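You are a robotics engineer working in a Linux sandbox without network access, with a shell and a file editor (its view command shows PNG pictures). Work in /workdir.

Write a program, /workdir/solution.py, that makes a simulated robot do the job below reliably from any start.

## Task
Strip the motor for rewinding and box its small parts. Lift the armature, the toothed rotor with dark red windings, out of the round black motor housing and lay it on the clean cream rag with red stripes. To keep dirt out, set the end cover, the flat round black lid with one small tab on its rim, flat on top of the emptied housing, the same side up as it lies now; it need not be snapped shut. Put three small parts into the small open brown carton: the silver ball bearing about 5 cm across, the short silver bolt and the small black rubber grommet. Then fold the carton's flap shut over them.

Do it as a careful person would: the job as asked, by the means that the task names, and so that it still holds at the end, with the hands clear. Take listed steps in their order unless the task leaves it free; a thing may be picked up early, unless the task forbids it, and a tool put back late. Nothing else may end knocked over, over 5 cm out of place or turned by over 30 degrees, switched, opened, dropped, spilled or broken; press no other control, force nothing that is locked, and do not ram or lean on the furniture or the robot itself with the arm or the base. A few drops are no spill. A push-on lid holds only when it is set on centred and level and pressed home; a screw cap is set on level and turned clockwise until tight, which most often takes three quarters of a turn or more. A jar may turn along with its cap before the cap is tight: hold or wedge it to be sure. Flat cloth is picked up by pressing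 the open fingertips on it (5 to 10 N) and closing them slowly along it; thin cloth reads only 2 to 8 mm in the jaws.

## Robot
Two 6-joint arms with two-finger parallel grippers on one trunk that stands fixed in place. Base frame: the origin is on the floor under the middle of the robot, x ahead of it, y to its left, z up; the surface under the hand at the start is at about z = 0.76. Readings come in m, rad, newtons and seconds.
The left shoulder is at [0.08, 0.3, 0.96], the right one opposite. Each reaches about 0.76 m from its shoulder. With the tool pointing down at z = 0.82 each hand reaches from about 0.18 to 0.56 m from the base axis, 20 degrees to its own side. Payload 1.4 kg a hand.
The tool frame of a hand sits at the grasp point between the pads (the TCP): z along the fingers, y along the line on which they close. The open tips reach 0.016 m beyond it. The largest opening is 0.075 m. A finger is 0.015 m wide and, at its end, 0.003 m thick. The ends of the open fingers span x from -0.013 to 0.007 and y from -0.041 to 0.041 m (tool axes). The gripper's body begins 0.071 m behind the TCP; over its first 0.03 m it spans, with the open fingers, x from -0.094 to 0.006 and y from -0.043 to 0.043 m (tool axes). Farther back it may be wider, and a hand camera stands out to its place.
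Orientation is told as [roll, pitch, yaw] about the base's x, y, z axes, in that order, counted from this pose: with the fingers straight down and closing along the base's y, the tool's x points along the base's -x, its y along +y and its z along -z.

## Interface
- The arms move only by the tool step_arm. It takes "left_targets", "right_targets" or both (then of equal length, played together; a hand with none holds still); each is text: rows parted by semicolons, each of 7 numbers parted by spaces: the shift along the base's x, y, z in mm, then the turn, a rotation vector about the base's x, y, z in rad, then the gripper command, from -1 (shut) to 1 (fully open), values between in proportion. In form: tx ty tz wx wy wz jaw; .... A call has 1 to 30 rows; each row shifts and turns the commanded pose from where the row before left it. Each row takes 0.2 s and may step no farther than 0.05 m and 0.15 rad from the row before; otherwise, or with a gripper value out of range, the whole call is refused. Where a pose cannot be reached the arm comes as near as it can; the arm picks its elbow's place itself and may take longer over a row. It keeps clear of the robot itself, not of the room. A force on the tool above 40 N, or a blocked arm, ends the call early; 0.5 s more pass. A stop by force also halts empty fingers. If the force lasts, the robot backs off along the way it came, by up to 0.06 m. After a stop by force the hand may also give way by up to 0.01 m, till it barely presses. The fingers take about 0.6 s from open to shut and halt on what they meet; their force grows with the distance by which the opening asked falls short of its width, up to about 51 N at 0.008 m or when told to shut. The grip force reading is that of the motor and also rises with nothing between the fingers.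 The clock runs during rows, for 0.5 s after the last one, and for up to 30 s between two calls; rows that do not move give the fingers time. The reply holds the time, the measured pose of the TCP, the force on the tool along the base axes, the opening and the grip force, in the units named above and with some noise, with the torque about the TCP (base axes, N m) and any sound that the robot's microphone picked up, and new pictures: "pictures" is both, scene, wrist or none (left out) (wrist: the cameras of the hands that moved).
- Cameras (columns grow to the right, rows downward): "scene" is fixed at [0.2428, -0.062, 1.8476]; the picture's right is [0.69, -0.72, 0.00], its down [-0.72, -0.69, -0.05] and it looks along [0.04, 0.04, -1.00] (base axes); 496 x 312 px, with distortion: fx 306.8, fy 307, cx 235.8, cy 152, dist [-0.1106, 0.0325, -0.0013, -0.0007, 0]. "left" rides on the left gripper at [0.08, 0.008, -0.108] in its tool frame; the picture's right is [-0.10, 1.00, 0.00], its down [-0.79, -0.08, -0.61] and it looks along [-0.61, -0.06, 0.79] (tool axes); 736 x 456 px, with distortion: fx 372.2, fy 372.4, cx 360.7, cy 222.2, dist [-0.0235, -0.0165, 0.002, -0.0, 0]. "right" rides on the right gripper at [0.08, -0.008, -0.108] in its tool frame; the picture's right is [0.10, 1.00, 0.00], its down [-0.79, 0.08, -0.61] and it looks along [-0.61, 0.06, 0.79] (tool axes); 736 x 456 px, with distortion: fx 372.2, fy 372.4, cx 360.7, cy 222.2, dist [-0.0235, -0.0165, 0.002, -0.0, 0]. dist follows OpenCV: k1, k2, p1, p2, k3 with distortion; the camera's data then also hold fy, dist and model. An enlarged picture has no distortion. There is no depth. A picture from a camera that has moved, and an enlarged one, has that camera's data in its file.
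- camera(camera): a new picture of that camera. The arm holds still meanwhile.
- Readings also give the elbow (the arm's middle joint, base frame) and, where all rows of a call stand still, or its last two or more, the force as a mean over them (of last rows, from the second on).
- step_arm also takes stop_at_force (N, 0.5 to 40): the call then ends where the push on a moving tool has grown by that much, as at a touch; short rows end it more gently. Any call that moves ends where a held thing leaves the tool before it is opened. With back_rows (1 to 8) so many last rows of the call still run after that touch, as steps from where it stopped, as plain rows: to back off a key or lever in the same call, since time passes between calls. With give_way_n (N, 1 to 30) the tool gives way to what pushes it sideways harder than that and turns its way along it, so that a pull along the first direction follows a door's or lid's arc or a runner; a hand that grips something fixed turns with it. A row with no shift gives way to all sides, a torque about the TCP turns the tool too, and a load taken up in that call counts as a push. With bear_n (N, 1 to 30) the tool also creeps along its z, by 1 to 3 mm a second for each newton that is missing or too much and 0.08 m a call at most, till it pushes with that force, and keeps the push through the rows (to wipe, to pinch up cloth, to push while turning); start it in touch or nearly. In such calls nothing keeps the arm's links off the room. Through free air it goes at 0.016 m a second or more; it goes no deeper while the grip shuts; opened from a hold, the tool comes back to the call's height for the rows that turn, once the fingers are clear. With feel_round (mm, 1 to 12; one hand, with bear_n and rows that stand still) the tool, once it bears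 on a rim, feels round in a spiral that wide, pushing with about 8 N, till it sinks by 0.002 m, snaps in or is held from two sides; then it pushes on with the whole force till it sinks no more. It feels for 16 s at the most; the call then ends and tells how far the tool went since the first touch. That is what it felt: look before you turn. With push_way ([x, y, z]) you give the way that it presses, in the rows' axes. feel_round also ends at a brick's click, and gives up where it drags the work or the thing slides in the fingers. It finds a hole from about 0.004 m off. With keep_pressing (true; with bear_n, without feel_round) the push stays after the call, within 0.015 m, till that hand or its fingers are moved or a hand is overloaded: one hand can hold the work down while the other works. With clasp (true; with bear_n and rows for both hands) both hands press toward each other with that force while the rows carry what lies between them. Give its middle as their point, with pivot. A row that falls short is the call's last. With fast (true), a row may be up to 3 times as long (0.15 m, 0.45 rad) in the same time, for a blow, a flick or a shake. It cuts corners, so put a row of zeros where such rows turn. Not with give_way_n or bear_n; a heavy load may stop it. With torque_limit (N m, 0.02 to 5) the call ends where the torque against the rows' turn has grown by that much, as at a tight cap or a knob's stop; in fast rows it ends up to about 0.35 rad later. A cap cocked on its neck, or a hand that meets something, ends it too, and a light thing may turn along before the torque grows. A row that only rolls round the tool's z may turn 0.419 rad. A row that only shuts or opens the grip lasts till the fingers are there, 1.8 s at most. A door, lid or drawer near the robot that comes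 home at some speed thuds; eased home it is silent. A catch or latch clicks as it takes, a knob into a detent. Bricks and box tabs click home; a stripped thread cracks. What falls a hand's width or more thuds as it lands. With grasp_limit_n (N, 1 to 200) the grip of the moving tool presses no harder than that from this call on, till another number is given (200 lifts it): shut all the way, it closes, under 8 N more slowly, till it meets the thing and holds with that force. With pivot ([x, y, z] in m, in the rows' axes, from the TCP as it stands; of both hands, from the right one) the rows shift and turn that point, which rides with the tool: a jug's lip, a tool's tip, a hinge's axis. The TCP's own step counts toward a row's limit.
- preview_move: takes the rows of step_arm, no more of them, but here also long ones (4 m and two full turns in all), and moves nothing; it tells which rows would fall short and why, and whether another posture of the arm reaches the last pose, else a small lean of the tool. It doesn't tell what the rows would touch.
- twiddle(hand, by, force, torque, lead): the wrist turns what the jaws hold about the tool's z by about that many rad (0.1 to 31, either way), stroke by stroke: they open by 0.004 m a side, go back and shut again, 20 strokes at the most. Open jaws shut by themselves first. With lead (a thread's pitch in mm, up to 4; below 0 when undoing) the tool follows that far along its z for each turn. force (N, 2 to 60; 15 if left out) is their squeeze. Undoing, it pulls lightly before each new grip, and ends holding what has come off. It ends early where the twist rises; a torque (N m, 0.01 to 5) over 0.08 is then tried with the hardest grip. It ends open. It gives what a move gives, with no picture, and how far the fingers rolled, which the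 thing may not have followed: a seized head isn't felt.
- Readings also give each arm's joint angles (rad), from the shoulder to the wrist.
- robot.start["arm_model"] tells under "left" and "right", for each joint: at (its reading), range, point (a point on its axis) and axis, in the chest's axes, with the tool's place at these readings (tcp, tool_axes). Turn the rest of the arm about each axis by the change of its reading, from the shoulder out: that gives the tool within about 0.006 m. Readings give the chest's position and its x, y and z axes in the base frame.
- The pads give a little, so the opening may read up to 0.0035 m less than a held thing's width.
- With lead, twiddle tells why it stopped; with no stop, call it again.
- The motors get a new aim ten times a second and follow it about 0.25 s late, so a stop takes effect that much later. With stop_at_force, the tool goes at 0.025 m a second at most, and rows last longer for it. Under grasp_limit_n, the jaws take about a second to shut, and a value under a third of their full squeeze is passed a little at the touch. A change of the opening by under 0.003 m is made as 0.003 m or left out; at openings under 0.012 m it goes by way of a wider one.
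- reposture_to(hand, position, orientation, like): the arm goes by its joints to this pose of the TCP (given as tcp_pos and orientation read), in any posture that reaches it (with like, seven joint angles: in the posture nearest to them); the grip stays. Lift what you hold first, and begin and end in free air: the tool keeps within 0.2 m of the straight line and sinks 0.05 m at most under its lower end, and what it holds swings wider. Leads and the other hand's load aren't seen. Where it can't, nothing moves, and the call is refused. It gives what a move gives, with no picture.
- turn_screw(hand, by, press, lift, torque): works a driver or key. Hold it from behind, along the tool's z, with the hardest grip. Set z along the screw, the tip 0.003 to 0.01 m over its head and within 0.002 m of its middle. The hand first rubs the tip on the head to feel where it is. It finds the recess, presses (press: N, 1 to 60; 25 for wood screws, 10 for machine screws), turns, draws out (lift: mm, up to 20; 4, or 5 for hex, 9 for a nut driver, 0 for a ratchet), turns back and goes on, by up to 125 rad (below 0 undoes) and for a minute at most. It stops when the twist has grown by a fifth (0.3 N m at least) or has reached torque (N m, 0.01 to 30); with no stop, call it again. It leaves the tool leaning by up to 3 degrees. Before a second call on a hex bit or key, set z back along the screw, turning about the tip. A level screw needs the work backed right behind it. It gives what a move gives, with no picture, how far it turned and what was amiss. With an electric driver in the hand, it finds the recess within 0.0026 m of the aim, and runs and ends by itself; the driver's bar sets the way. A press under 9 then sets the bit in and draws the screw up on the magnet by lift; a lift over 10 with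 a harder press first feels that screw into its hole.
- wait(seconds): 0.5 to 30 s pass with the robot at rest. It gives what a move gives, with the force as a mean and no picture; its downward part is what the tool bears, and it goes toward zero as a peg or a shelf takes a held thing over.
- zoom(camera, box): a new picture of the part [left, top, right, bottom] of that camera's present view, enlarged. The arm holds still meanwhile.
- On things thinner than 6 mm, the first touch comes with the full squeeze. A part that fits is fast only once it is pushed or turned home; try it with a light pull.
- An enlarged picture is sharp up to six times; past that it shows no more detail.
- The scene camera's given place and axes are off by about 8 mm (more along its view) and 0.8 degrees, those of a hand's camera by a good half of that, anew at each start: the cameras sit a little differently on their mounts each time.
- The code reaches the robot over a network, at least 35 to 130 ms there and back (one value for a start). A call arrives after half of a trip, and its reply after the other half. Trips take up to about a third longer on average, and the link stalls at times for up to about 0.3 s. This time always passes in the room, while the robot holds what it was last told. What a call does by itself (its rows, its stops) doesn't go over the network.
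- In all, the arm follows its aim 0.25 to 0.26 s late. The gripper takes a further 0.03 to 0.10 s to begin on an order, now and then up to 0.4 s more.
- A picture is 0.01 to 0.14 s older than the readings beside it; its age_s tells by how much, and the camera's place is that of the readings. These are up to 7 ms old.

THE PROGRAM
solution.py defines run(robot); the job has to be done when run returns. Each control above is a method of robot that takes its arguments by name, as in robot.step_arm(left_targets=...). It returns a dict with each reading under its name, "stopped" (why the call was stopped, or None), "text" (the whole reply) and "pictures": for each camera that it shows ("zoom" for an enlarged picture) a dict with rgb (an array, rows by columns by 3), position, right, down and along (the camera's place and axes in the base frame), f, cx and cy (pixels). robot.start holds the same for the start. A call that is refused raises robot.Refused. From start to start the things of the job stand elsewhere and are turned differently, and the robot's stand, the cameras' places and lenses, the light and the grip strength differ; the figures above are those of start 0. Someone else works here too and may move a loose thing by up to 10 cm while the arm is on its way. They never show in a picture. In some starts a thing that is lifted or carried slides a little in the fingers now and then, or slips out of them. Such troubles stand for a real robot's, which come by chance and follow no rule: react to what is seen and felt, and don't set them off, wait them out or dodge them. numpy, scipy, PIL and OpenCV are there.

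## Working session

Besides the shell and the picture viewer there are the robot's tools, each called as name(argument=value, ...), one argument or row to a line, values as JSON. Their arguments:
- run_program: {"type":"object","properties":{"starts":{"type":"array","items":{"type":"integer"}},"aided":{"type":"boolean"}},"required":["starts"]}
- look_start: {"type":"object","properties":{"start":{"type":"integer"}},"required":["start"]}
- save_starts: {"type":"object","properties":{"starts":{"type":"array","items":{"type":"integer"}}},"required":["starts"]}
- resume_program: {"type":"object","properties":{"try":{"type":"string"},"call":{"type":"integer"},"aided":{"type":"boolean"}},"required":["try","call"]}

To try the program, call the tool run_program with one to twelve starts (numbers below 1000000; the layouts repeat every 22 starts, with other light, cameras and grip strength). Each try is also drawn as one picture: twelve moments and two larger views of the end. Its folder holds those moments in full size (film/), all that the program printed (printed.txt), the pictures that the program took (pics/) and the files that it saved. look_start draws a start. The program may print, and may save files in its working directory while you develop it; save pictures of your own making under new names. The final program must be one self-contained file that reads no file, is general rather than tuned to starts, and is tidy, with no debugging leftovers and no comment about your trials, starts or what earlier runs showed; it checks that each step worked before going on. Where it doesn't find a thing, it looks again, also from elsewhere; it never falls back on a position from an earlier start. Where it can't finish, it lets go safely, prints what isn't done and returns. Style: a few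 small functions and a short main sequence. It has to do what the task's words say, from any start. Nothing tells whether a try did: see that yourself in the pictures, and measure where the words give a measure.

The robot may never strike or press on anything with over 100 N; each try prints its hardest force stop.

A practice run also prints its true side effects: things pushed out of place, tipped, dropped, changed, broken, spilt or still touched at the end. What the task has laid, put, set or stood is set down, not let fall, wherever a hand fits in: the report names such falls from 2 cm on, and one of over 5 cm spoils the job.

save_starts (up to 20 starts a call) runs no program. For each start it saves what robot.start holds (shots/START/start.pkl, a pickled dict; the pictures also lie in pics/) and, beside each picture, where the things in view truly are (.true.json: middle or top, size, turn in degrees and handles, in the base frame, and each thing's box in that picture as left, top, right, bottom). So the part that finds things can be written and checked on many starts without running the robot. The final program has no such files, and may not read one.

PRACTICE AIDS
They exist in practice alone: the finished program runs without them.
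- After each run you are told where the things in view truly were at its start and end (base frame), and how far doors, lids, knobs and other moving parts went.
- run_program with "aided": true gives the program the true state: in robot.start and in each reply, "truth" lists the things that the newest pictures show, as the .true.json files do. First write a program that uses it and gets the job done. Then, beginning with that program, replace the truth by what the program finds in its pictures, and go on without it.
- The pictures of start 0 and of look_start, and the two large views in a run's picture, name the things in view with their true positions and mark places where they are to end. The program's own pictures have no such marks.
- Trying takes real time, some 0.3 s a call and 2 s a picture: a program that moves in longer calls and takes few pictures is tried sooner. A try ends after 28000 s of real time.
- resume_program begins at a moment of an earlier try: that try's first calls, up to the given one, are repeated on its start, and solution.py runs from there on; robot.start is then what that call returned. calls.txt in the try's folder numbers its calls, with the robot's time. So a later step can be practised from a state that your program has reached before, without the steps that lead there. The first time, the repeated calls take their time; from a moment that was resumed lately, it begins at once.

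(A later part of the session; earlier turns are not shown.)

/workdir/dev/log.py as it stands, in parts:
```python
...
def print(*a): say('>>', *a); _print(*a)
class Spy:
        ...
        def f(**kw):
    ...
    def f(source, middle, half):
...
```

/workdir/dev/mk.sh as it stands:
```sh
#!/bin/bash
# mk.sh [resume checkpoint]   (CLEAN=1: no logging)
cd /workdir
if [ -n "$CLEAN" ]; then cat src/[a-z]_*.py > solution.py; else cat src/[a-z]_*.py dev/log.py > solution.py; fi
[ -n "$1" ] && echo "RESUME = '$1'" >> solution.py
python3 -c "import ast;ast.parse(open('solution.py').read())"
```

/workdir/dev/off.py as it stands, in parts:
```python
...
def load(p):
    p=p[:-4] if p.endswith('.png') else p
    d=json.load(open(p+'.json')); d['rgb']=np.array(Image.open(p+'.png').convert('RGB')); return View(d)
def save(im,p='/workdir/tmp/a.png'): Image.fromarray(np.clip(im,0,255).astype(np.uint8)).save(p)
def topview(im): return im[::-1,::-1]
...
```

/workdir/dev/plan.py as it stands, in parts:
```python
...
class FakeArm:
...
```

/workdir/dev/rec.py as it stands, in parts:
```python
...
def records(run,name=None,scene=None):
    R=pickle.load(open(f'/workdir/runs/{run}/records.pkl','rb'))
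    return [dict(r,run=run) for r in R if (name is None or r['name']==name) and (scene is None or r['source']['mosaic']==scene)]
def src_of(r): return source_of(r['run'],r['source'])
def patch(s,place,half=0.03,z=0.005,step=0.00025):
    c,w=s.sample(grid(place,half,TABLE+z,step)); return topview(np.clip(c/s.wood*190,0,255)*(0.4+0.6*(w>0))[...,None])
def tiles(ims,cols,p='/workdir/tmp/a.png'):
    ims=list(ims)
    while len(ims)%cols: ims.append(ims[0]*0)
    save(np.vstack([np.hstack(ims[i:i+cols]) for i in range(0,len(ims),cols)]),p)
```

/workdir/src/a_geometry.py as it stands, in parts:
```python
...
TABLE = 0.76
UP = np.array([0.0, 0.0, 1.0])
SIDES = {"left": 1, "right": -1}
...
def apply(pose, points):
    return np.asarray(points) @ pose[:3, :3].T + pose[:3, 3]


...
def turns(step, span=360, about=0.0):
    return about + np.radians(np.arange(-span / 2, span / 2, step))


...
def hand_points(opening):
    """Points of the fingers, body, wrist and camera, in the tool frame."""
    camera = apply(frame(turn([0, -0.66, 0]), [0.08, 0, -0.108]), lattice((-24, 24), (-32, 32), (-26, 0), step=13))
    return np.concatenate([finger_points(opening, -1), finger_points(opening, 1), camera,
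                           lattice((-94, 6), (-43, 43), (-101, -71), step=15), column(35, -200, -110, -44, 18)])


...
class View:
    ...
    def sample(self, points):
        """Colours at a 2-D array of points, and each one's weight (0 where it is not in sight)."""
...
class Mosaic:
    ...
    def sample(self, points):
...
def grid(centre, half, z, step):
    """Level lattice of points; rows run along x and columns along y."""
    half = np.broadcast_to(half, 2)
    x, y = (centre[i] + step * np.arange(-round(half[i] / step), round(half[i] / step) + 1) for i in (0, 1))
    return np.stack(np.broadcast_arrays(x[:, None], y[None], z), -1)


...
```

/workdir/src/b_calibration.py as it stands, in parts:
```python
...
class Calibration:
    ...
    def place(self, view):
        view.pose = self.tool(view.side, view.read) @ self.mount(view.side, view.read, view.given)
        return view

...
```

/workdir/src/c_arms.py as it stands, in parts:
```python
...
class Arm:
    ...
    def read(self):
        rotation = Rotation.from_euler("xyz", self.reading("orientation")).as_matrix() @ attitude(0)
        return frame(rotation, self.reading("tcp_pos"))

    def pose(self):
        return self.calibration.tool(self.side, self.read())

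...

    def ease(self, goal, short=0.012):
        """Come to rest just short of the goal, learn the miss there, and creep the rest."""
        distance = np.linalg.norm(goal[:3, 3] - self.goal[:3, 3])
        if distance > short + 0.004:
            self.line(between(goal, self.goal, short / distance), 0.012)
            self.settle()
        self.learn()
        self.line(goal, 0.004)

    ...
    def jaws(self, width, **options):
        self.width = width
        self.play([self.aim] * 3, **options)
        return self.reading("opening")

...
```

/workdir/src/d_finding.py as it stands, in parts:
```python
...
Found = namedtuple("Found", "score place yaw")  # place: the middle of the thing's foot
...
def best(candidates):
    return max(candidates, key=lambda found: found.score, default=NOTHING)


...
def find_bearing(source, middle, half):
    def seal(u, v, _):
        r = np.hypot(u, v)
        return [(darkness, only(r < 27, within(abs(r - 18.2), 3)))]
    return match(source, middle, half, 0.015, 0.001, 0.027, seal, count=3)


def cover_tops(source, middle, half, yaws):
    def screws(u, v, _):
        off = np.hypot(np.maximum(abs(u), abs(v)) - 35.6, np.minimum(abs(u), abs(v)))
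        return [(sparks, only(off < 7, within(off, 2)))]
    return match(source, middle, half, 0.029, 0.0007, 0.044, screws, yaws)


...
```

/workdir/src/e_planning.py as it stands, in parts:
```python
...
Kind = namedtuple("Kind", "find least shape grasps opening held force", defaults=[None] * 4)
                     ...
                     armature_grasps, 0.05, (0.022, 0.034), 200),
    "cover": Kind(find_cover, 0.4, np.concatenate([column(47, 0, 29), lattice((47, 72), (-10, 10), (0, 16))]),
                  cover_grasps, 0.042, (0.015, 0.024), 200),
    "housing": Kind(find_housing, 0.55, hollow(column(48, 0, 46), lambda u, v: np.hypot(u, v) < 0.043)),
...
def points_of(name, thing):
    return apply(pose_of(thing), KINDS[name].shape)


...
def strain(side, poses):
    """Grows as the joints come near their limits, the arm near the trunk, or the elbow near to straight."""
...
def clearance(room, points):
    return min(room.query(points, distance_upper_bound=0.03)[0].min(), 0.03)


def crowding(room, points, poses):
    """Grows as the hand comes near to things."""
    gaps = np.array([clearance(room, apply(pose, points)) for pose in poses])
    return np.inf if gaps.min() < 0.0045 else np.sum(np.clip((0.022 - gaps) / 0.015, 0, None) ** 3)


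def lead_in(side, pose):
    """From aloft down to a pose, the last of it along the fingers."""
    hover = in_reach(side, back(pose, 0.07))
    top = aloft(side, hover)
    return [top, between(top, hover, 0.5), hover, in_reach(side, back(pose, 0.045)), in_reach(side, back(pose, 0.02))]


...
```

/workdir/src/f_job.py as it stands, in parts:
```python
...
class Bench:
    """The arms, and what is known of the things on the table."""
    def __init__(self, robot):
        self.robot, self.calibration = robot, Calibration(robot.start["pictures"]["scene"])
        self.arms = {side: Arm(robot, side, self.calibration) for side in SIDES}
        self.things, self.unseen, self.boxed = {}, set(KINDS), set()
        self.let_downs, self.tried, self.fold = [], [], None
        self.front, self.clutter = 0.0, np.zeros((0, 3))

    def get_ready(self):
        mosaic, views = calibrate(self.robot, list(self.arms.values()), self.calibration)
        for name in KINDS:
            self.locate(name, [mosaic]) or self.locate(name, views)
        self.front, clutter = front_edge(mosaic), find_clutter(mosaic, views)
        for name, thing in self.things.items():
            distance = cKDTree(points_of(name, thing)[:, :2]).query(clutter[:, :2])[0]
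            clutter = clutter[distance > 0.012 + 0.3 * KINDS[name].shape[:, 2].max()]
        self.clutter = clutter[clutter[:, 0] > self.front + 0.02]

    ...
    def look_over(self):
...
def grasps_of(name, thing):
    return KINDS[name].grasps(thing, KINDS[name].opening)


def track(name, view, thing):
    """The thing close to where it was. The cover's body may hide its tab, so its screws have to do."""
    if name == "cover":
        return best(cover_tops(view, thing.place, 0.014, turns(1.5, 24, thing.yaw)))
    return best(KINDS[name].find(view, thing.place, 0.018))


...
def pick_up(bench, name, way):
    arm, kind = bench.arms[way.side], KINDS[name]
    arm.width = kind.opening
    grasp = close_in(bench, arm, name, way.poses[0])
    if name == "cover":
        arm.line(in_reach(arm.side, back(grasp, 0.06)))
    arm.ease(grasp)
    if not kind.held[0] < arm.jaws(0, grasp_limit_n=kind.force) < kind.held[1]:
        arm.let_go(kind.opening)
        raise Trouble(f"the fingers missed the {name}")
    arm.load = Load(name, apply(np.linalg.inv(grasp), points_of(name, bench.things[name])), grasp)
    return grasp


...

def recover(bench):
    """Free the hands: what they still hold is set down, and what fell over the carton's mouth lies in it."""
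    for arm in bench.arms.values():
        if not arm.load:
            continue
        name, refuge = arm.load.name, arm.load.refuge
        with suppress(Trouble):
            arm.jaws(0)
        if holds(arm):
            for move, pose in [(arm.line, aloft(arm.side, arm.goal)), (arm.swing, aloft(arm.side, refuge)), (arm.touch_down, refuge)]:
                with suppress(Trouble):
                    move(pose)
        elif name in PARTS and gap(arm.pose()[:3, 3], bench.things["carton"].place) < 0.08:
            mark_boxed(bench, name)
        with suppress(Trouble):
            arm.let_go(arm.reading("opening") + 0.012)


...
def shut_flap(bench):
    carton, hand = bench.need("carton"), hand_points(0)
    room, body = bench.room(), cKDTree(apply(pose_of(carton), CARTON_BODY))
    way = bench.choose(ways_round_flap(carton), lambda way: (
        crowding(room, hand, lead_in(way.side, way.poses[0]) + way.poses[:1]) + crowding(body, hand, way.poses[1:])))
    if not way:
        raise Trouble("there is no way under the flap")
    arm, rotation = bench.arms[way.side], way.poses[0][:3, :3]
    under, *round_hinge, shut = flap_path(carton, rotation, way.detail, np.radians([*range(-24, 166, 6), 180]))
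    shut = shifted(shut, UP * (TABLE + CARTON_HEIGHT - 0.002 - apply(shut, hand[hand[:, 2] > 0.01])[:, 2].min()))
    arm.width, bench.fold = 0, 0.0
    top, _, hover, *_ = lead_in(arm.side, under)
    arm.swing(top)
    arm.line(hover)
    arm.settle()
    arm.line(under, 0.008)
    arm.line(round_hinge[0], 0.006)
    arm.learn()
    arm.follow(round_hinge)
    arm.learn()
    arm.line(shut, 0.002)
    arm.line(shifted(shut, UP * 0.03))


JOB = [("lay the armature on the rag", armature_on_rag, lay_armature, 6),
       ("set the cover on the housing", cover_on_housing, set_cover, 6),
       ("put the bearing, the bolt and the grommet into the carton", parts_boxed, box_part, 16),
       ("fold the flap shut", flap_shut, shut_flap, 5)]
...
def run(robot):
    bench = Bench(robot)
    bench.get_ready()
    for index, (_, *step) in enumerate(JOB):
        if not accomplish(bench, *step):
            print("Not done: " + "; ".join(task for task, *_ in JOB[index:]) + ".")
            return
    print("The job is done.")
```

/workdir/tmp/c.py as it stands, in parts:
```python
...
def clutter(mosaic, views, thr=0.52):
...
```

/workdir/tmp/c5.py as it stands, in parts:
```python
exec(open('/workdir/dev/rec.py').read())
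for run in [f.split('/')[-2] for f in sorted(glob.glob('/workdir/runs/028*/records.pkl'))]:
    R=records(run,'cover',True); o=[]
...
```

```bash
cd /workdir; cat > tmp/b1.py <<'EOF'
exec(open('/workdir/dev/rec.py').read())
ims=[]
for run in [f.split('/')[-2] for f in sorted(glob.glob('/workdir/runs/028*/records.pkl'))]:
    for r in records(run,'bearing',False):
        if np.max(r['half'])>0.05: continue
        s=src_of(r); f=Found(*r['found'][0]); o=[]
        for h in (-0.009,-0.006,-0.003,0,0.003,0.006,0.009):
            g=best(find_bearing(s,r['middle']+UP*h,0.024)); o.append('%.2f(%.0f,%.0f)'%(g.score,*(g.place-r['middle'])[:2]*1000))
        print(run,r['n'],*o)
        im=patch(s,f.place,0.04,0.015,0.0003).astype(np.uint8).copy(); cv2.putText(im,'%s %d %.2f'%(run[-1],r['n'],f.score),(3,14),0,0.5,(255,0,0),1)
        for R in (12.5,26): cv2.circle(im,(133,133),int(R/0.3),(0,255,0),1)
        ims.append(im)
tiles(ims,5)
EOF
python3 tmp/b1.py
```

```text
028_start0 143 0.57(-7,17) 0.67(-6,12) 0.75(-5,7) 0.80(-5,2) 0.82(-4,-2) 0.80(-3,-7) 0.75(-2,-12)
028_start0 146 0.35(-1,17) 0.44(-2,12) 0.52(-2,7) 0.62(-2,2) 0.67(-2,-4) 0.64(-2,-9) 0.56(-2,-15)
028_start3 180 0.57(-4,17) 0.66(-3,12) 0.74(-3,8) 0.81(-2,4) 0.84(-1,0) 0.82(-0,-4) 0.77(1,-8)
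028_start3 183 0.34(-14,14) 0.45(-8,12) 0.57(-6,8) 0.65(-5,3) 0.71(-3,-1) 0.70(-1,-6) 0.63(1,-11)
028_start3 185 0.36(-8,16) 0.48(-3,8) 0.58(-1,3) 0.67(1,-1) 0.72(2,-5) 0.70(4,-10) 0.62(6,-14)
028_start4 155 0.71(-0,-3) 0.75(-0,-2) 0.78(0,-0) 0.78(1,1) 0.76(1,2) 0.72(1,4) 0.66(1,5)
028_start4 158 0.53(-0,-4) 0.58(-0,-2) 0.61(-0,-1) 0.63(-1,1) 0.62(-1,2) 0.59(-1,4) 0.55(-2,5)
028_start4 197 0.60(4,-4) 0.64(3,-3) 0.65(2,-2) 0.65(1,-1) 0.65(0,-1) 0.63(-1,0) 0.60(-1,1)
028_start4 200 0.39(6,0) 0.43(3,-1) 0.49(2,-0) 0.53(0,0) 0.55(-1,1) 0.53(-3,1) 0.53(-4,1)
028_start5 154 0.37(13,18) 0.47(11,14) 0.55(8,10) 0.60(6,6) 0.61(4,2) 0.58(2,-2) 0.53(-1,-7)
028_start5 157 0.30(5,16) 0.45(2,12) 0.59(1,7) 0.71(-1,3) 0.77(-2,-2) 0.76(-4,-7) 0.66(-5,-11)
```

View /workdir/tmp/a.png

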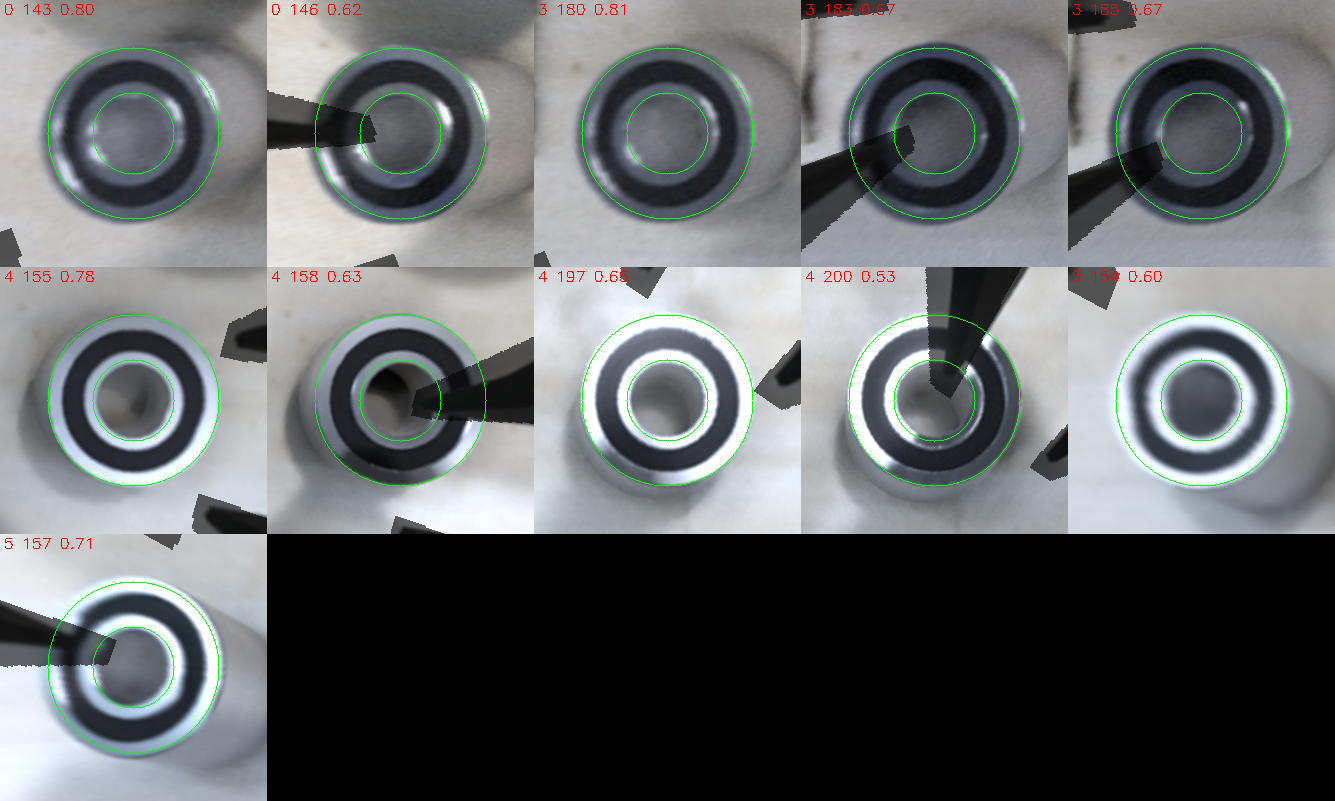

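```bash
cd /workdir; cat > tmp/p1.py <<'EOF'
exec(open('/workdir/dev/plan.py').read().split("if __name__")[0])
def from_ck(path):
    st=pickle.load(open('/workdir/runs/'+path,'rb')); b=Bench.__new__(Bench); b.__dict__.update(st['bench']); b.arms={k:FakeArm() for k in SIDES}; b.tried=[]
    b.things={k:Found(*v) for k,v in st['things'].items()}; return b
if __name__=='__main__':
  b=from_ck('028_start1/ck_1.pkl')
  b.things['cover']=Found(1,np.array([0.494,-0.003,TABLE]),np.radians(-7))
  room=b.room('cover'); hand=hand_points(0.042)
  for bias,g in grasps_of('cover',b.things['cover']):
    for side in SIDES:
        st=strain(side,[g])
        if st<np.inf:
            P=lead_in(side,g)+[g]; print(side,'%.2f'%bias,'%.2f'%st,[round(1000*clearance(room,apply(p,hand))) for p in P])
  im=np.zeros((500,500,3),np.uint8)
  def px(p): return (int(250-(p[1]-0.0)*2000),int(400-(p[0]-0.5)*2000))
  for p in sorted(b.clutter.tolist(),key=lambda p:p[2]): cv2.circle(im,px(p),4,[int(min(255,80+(p[2]-TABLE)*3000))]*3,-1)
  for p in points_of('cover',b.things['cover']): cv2.circle(im,px(p),2,(0,0,255),-1)
  g=grasps_of('cover',b.things['cover'])[2][1]
  for p in apply(g,hand):
    if p[2]<TABLE+0.04: cv2.circle(im,px(p),1,(255,0,0),-1)
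  exec(open('/workdir/dev/rec.py').read())
  r=records('028_start1','cover',True)[3]; s=src_of(r)
  c,w=s.sample(grid([0.575,0],0.125,TABLE+0.01,0.0005)); save(np.hstack([im,topview(c)[:500,:500]]))
EOF
python3 tmp/p1.py
```

```text
left 0.25 0.23 [30, 30, 30, 30, 13, 5]
right 0.25 0.15 [30, 30, 30, 30, 13, 5]
left 0.36 0.00 [30, 30, 26, 30, 12, 4]
right 0.36 0.00 [30, 30, 26, 30, 12, 4]
```

View /workdir/tmp/a.png

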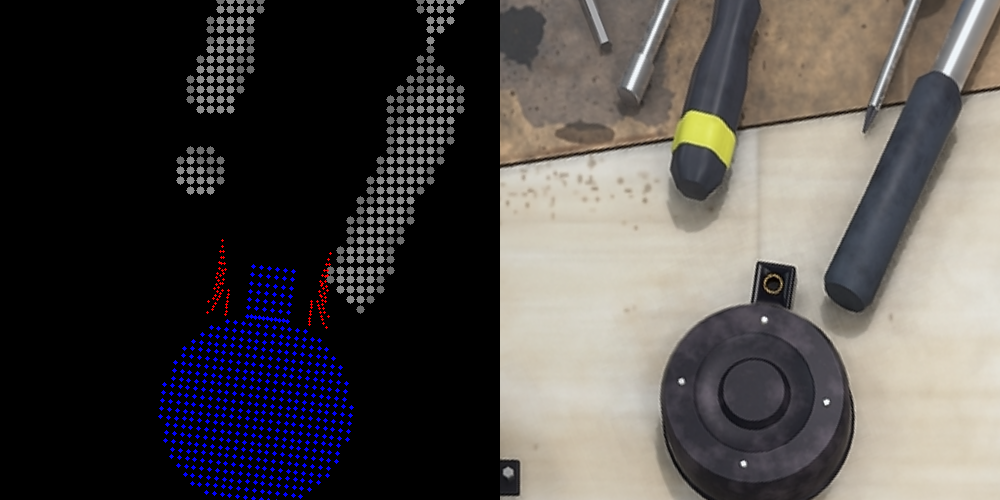

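```bash
cd /workdir; python3 - <<'EOF'
def sub(p,*pairs):
    s=open(p).read()
    for a,b in pairs:
        assert s.count(a)==1,(p,a,s.count(a)); s=s.replace(a,b)
    open(p,'w').write(s)
sub('src/e_planning.py',
('"cover": Kind(find_cover, 0.4,','"cover": Kind(find_cover, 0.5,'),
('cover_grasps, 0.042,','cover_grasps, 0.036,'),
('''    """Grows as the hand comes near to things."""
    gaps = np.array([clearance(room, apply(pose, points)) for pose in poses])
    return np.inf if gaps.min() < 0.0045 else np.sum(np.clip((0.022 - gaps) / 0.015, 0, None) ** 3)
''','''    """Grows as the hand comes near to things; more than a brush is ruled out."""
    gaps = np.array([room.query(apply(pose, points), distance_upper_bound=0.022)[0] for pose in poses])
    return np.inf if (gaps < 0.0045).sum() > 5 else np.sum(np.clip((0.022 - gaps.min(1)) / 0.015, 0, None) ** 3)
'''))
sub('src/c_arms.py',('def ease(self, goal, short=0.012):','def ease(self, goal, short=0.015):'))
sub('src/f_job.py',
('''    """The thing close to where it was. The cover's body may hide its tab, so its screws have to do."""
    if name == "cover":
        return best(cover_tops(view, thing.place, 0.014, turns(1.5, 24, thing.yaw)))
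''','''    """The thing close to where it was. The cover's tab may be hidden; the bearing's size also tells its height."""
    if name == "cover":
        return best(cover_tops(view, thing.place, 0.014, turns(1.5, 24, thing.yaw)))
    if name == "bearing":
        return best(found for z in TABLE + np.arange(-0.002, 0.007, 0.002)
                    for found in find_bearing(view, np.append(thing.place[:2], z), 0.022))
'''),
('''    if not kind.held[0] < arm.jaws(0, grasp_limit_n=kind.force) < kind.held[1]:''',
'''    blocked = arm.pose()[2, 3] > grasp[2, 3] + 0.008
    if blocked or not kind.held[0] < arm.jaws(0, grasp_limit_n=kind.force) < kind.held[1]:'''),
('''np.radians([*range(-24, 166, 6), 180]))''','''np.radians([*range(-24, 138, 6), *range(138, 166, 2), 180]))'''),
('''    bench.get_ready()
    for index, (_, *step) in enumerate(JOB):''','''    for index, (_, *step) in enumerate(JOB):'''),
('''JOB = [("lay the''','''JOB = [("find the things on the table", Bench.ready, Bench.get_ready, 3),
       ("lay the'''),
('''    def get_ready(self):
        mosaic''','''    def ready(self):
        return self.front is not None

    def get_ready(self):
        mosaic'''),
('self.front, self.clutter = 0.0, np.zeros((0, 3))','self.front, self.clutter = None, None'),
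('''            recover(bench)
        bench.look_over()
''','''            recover(bench)
        bench.look_over()
'''),
)
EOF
grep -n "wood" src/b_calibration.py src/c_arms.py | head -20
```

```text
src/b_calibration.py:16:        self.whole, self.wood = View(picture), None
src/b_calibration.py:107:    tint = blur(colours, 0.002 / step) / mosaic.wood + 1e-3
src/b_calibration.py:112:def wood_colour(source):
src/c_arms.py:158:        view.wood = wood_colour(view)
src/c_arms.py:186:        return Mosaic([whole], calibration.wood)
src/c_arms.py:197:    return Mosaic(views or [whole], calibration.wood)
src/c_arms.py:220:    calibration.wood = mosaic.wood = wood_colour(mosaic)
```

```bash
cd /workdir; dev/mk.sh && python3 dev/plan.py 1 4 14 2>&1 | tail -3
```

```text
 1 | A l c0.19 t0.00 e1.44 s0 | C l c0.47 t0.60 e0.87 s0 | be r c0.17 t0.40 e1.03 in r c1.00 t0.22 e1.84 f44 | bo r c0.05 t0.20 e0.97 in r c0.80 t0.20 e1.79 f40 | gr r c0.00 t0.00 e1.06 in r c1.18 t0.40 e1.90 f55 | F r c1.25 t0.70 e2.69 0 1s
 4 | A l c0.40 t0.30 e1.37 s0 | C l c1.40 t0.60 e0.61 s0 | be relay l c0.00 t0.00 e2.13 s0 r c0.00 t0.00 e1.15 in r c1.10 t0.22 e1.75 f49 | bo relay l c0.03 t0.00 e1.83 s0 r c0.04 t0.20 e1.18 in r c0.71 t0.20 e1.59 f35 | gr relay l c0.04 t0.00 e1.10 s0 r c0.01 t0.00 e0.98 in r c1.18 t0.41 e1.66 f53 | F r c1.29 t0.70 e2.70 -1 2s
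14 | A l c0.15 t0.00 e1.65 s0 | C l c0.29 t0.50 e1.48 s0 | be r c0.00 t0.00 e1.11 in r c1.10 t0.28 e1.66 f50 | gr r c0.16 t0.40 e1.44 in r c1.04 t0.10 e1.42 f44 | F r c0.33 t1.00 e1.88 1 1s
```

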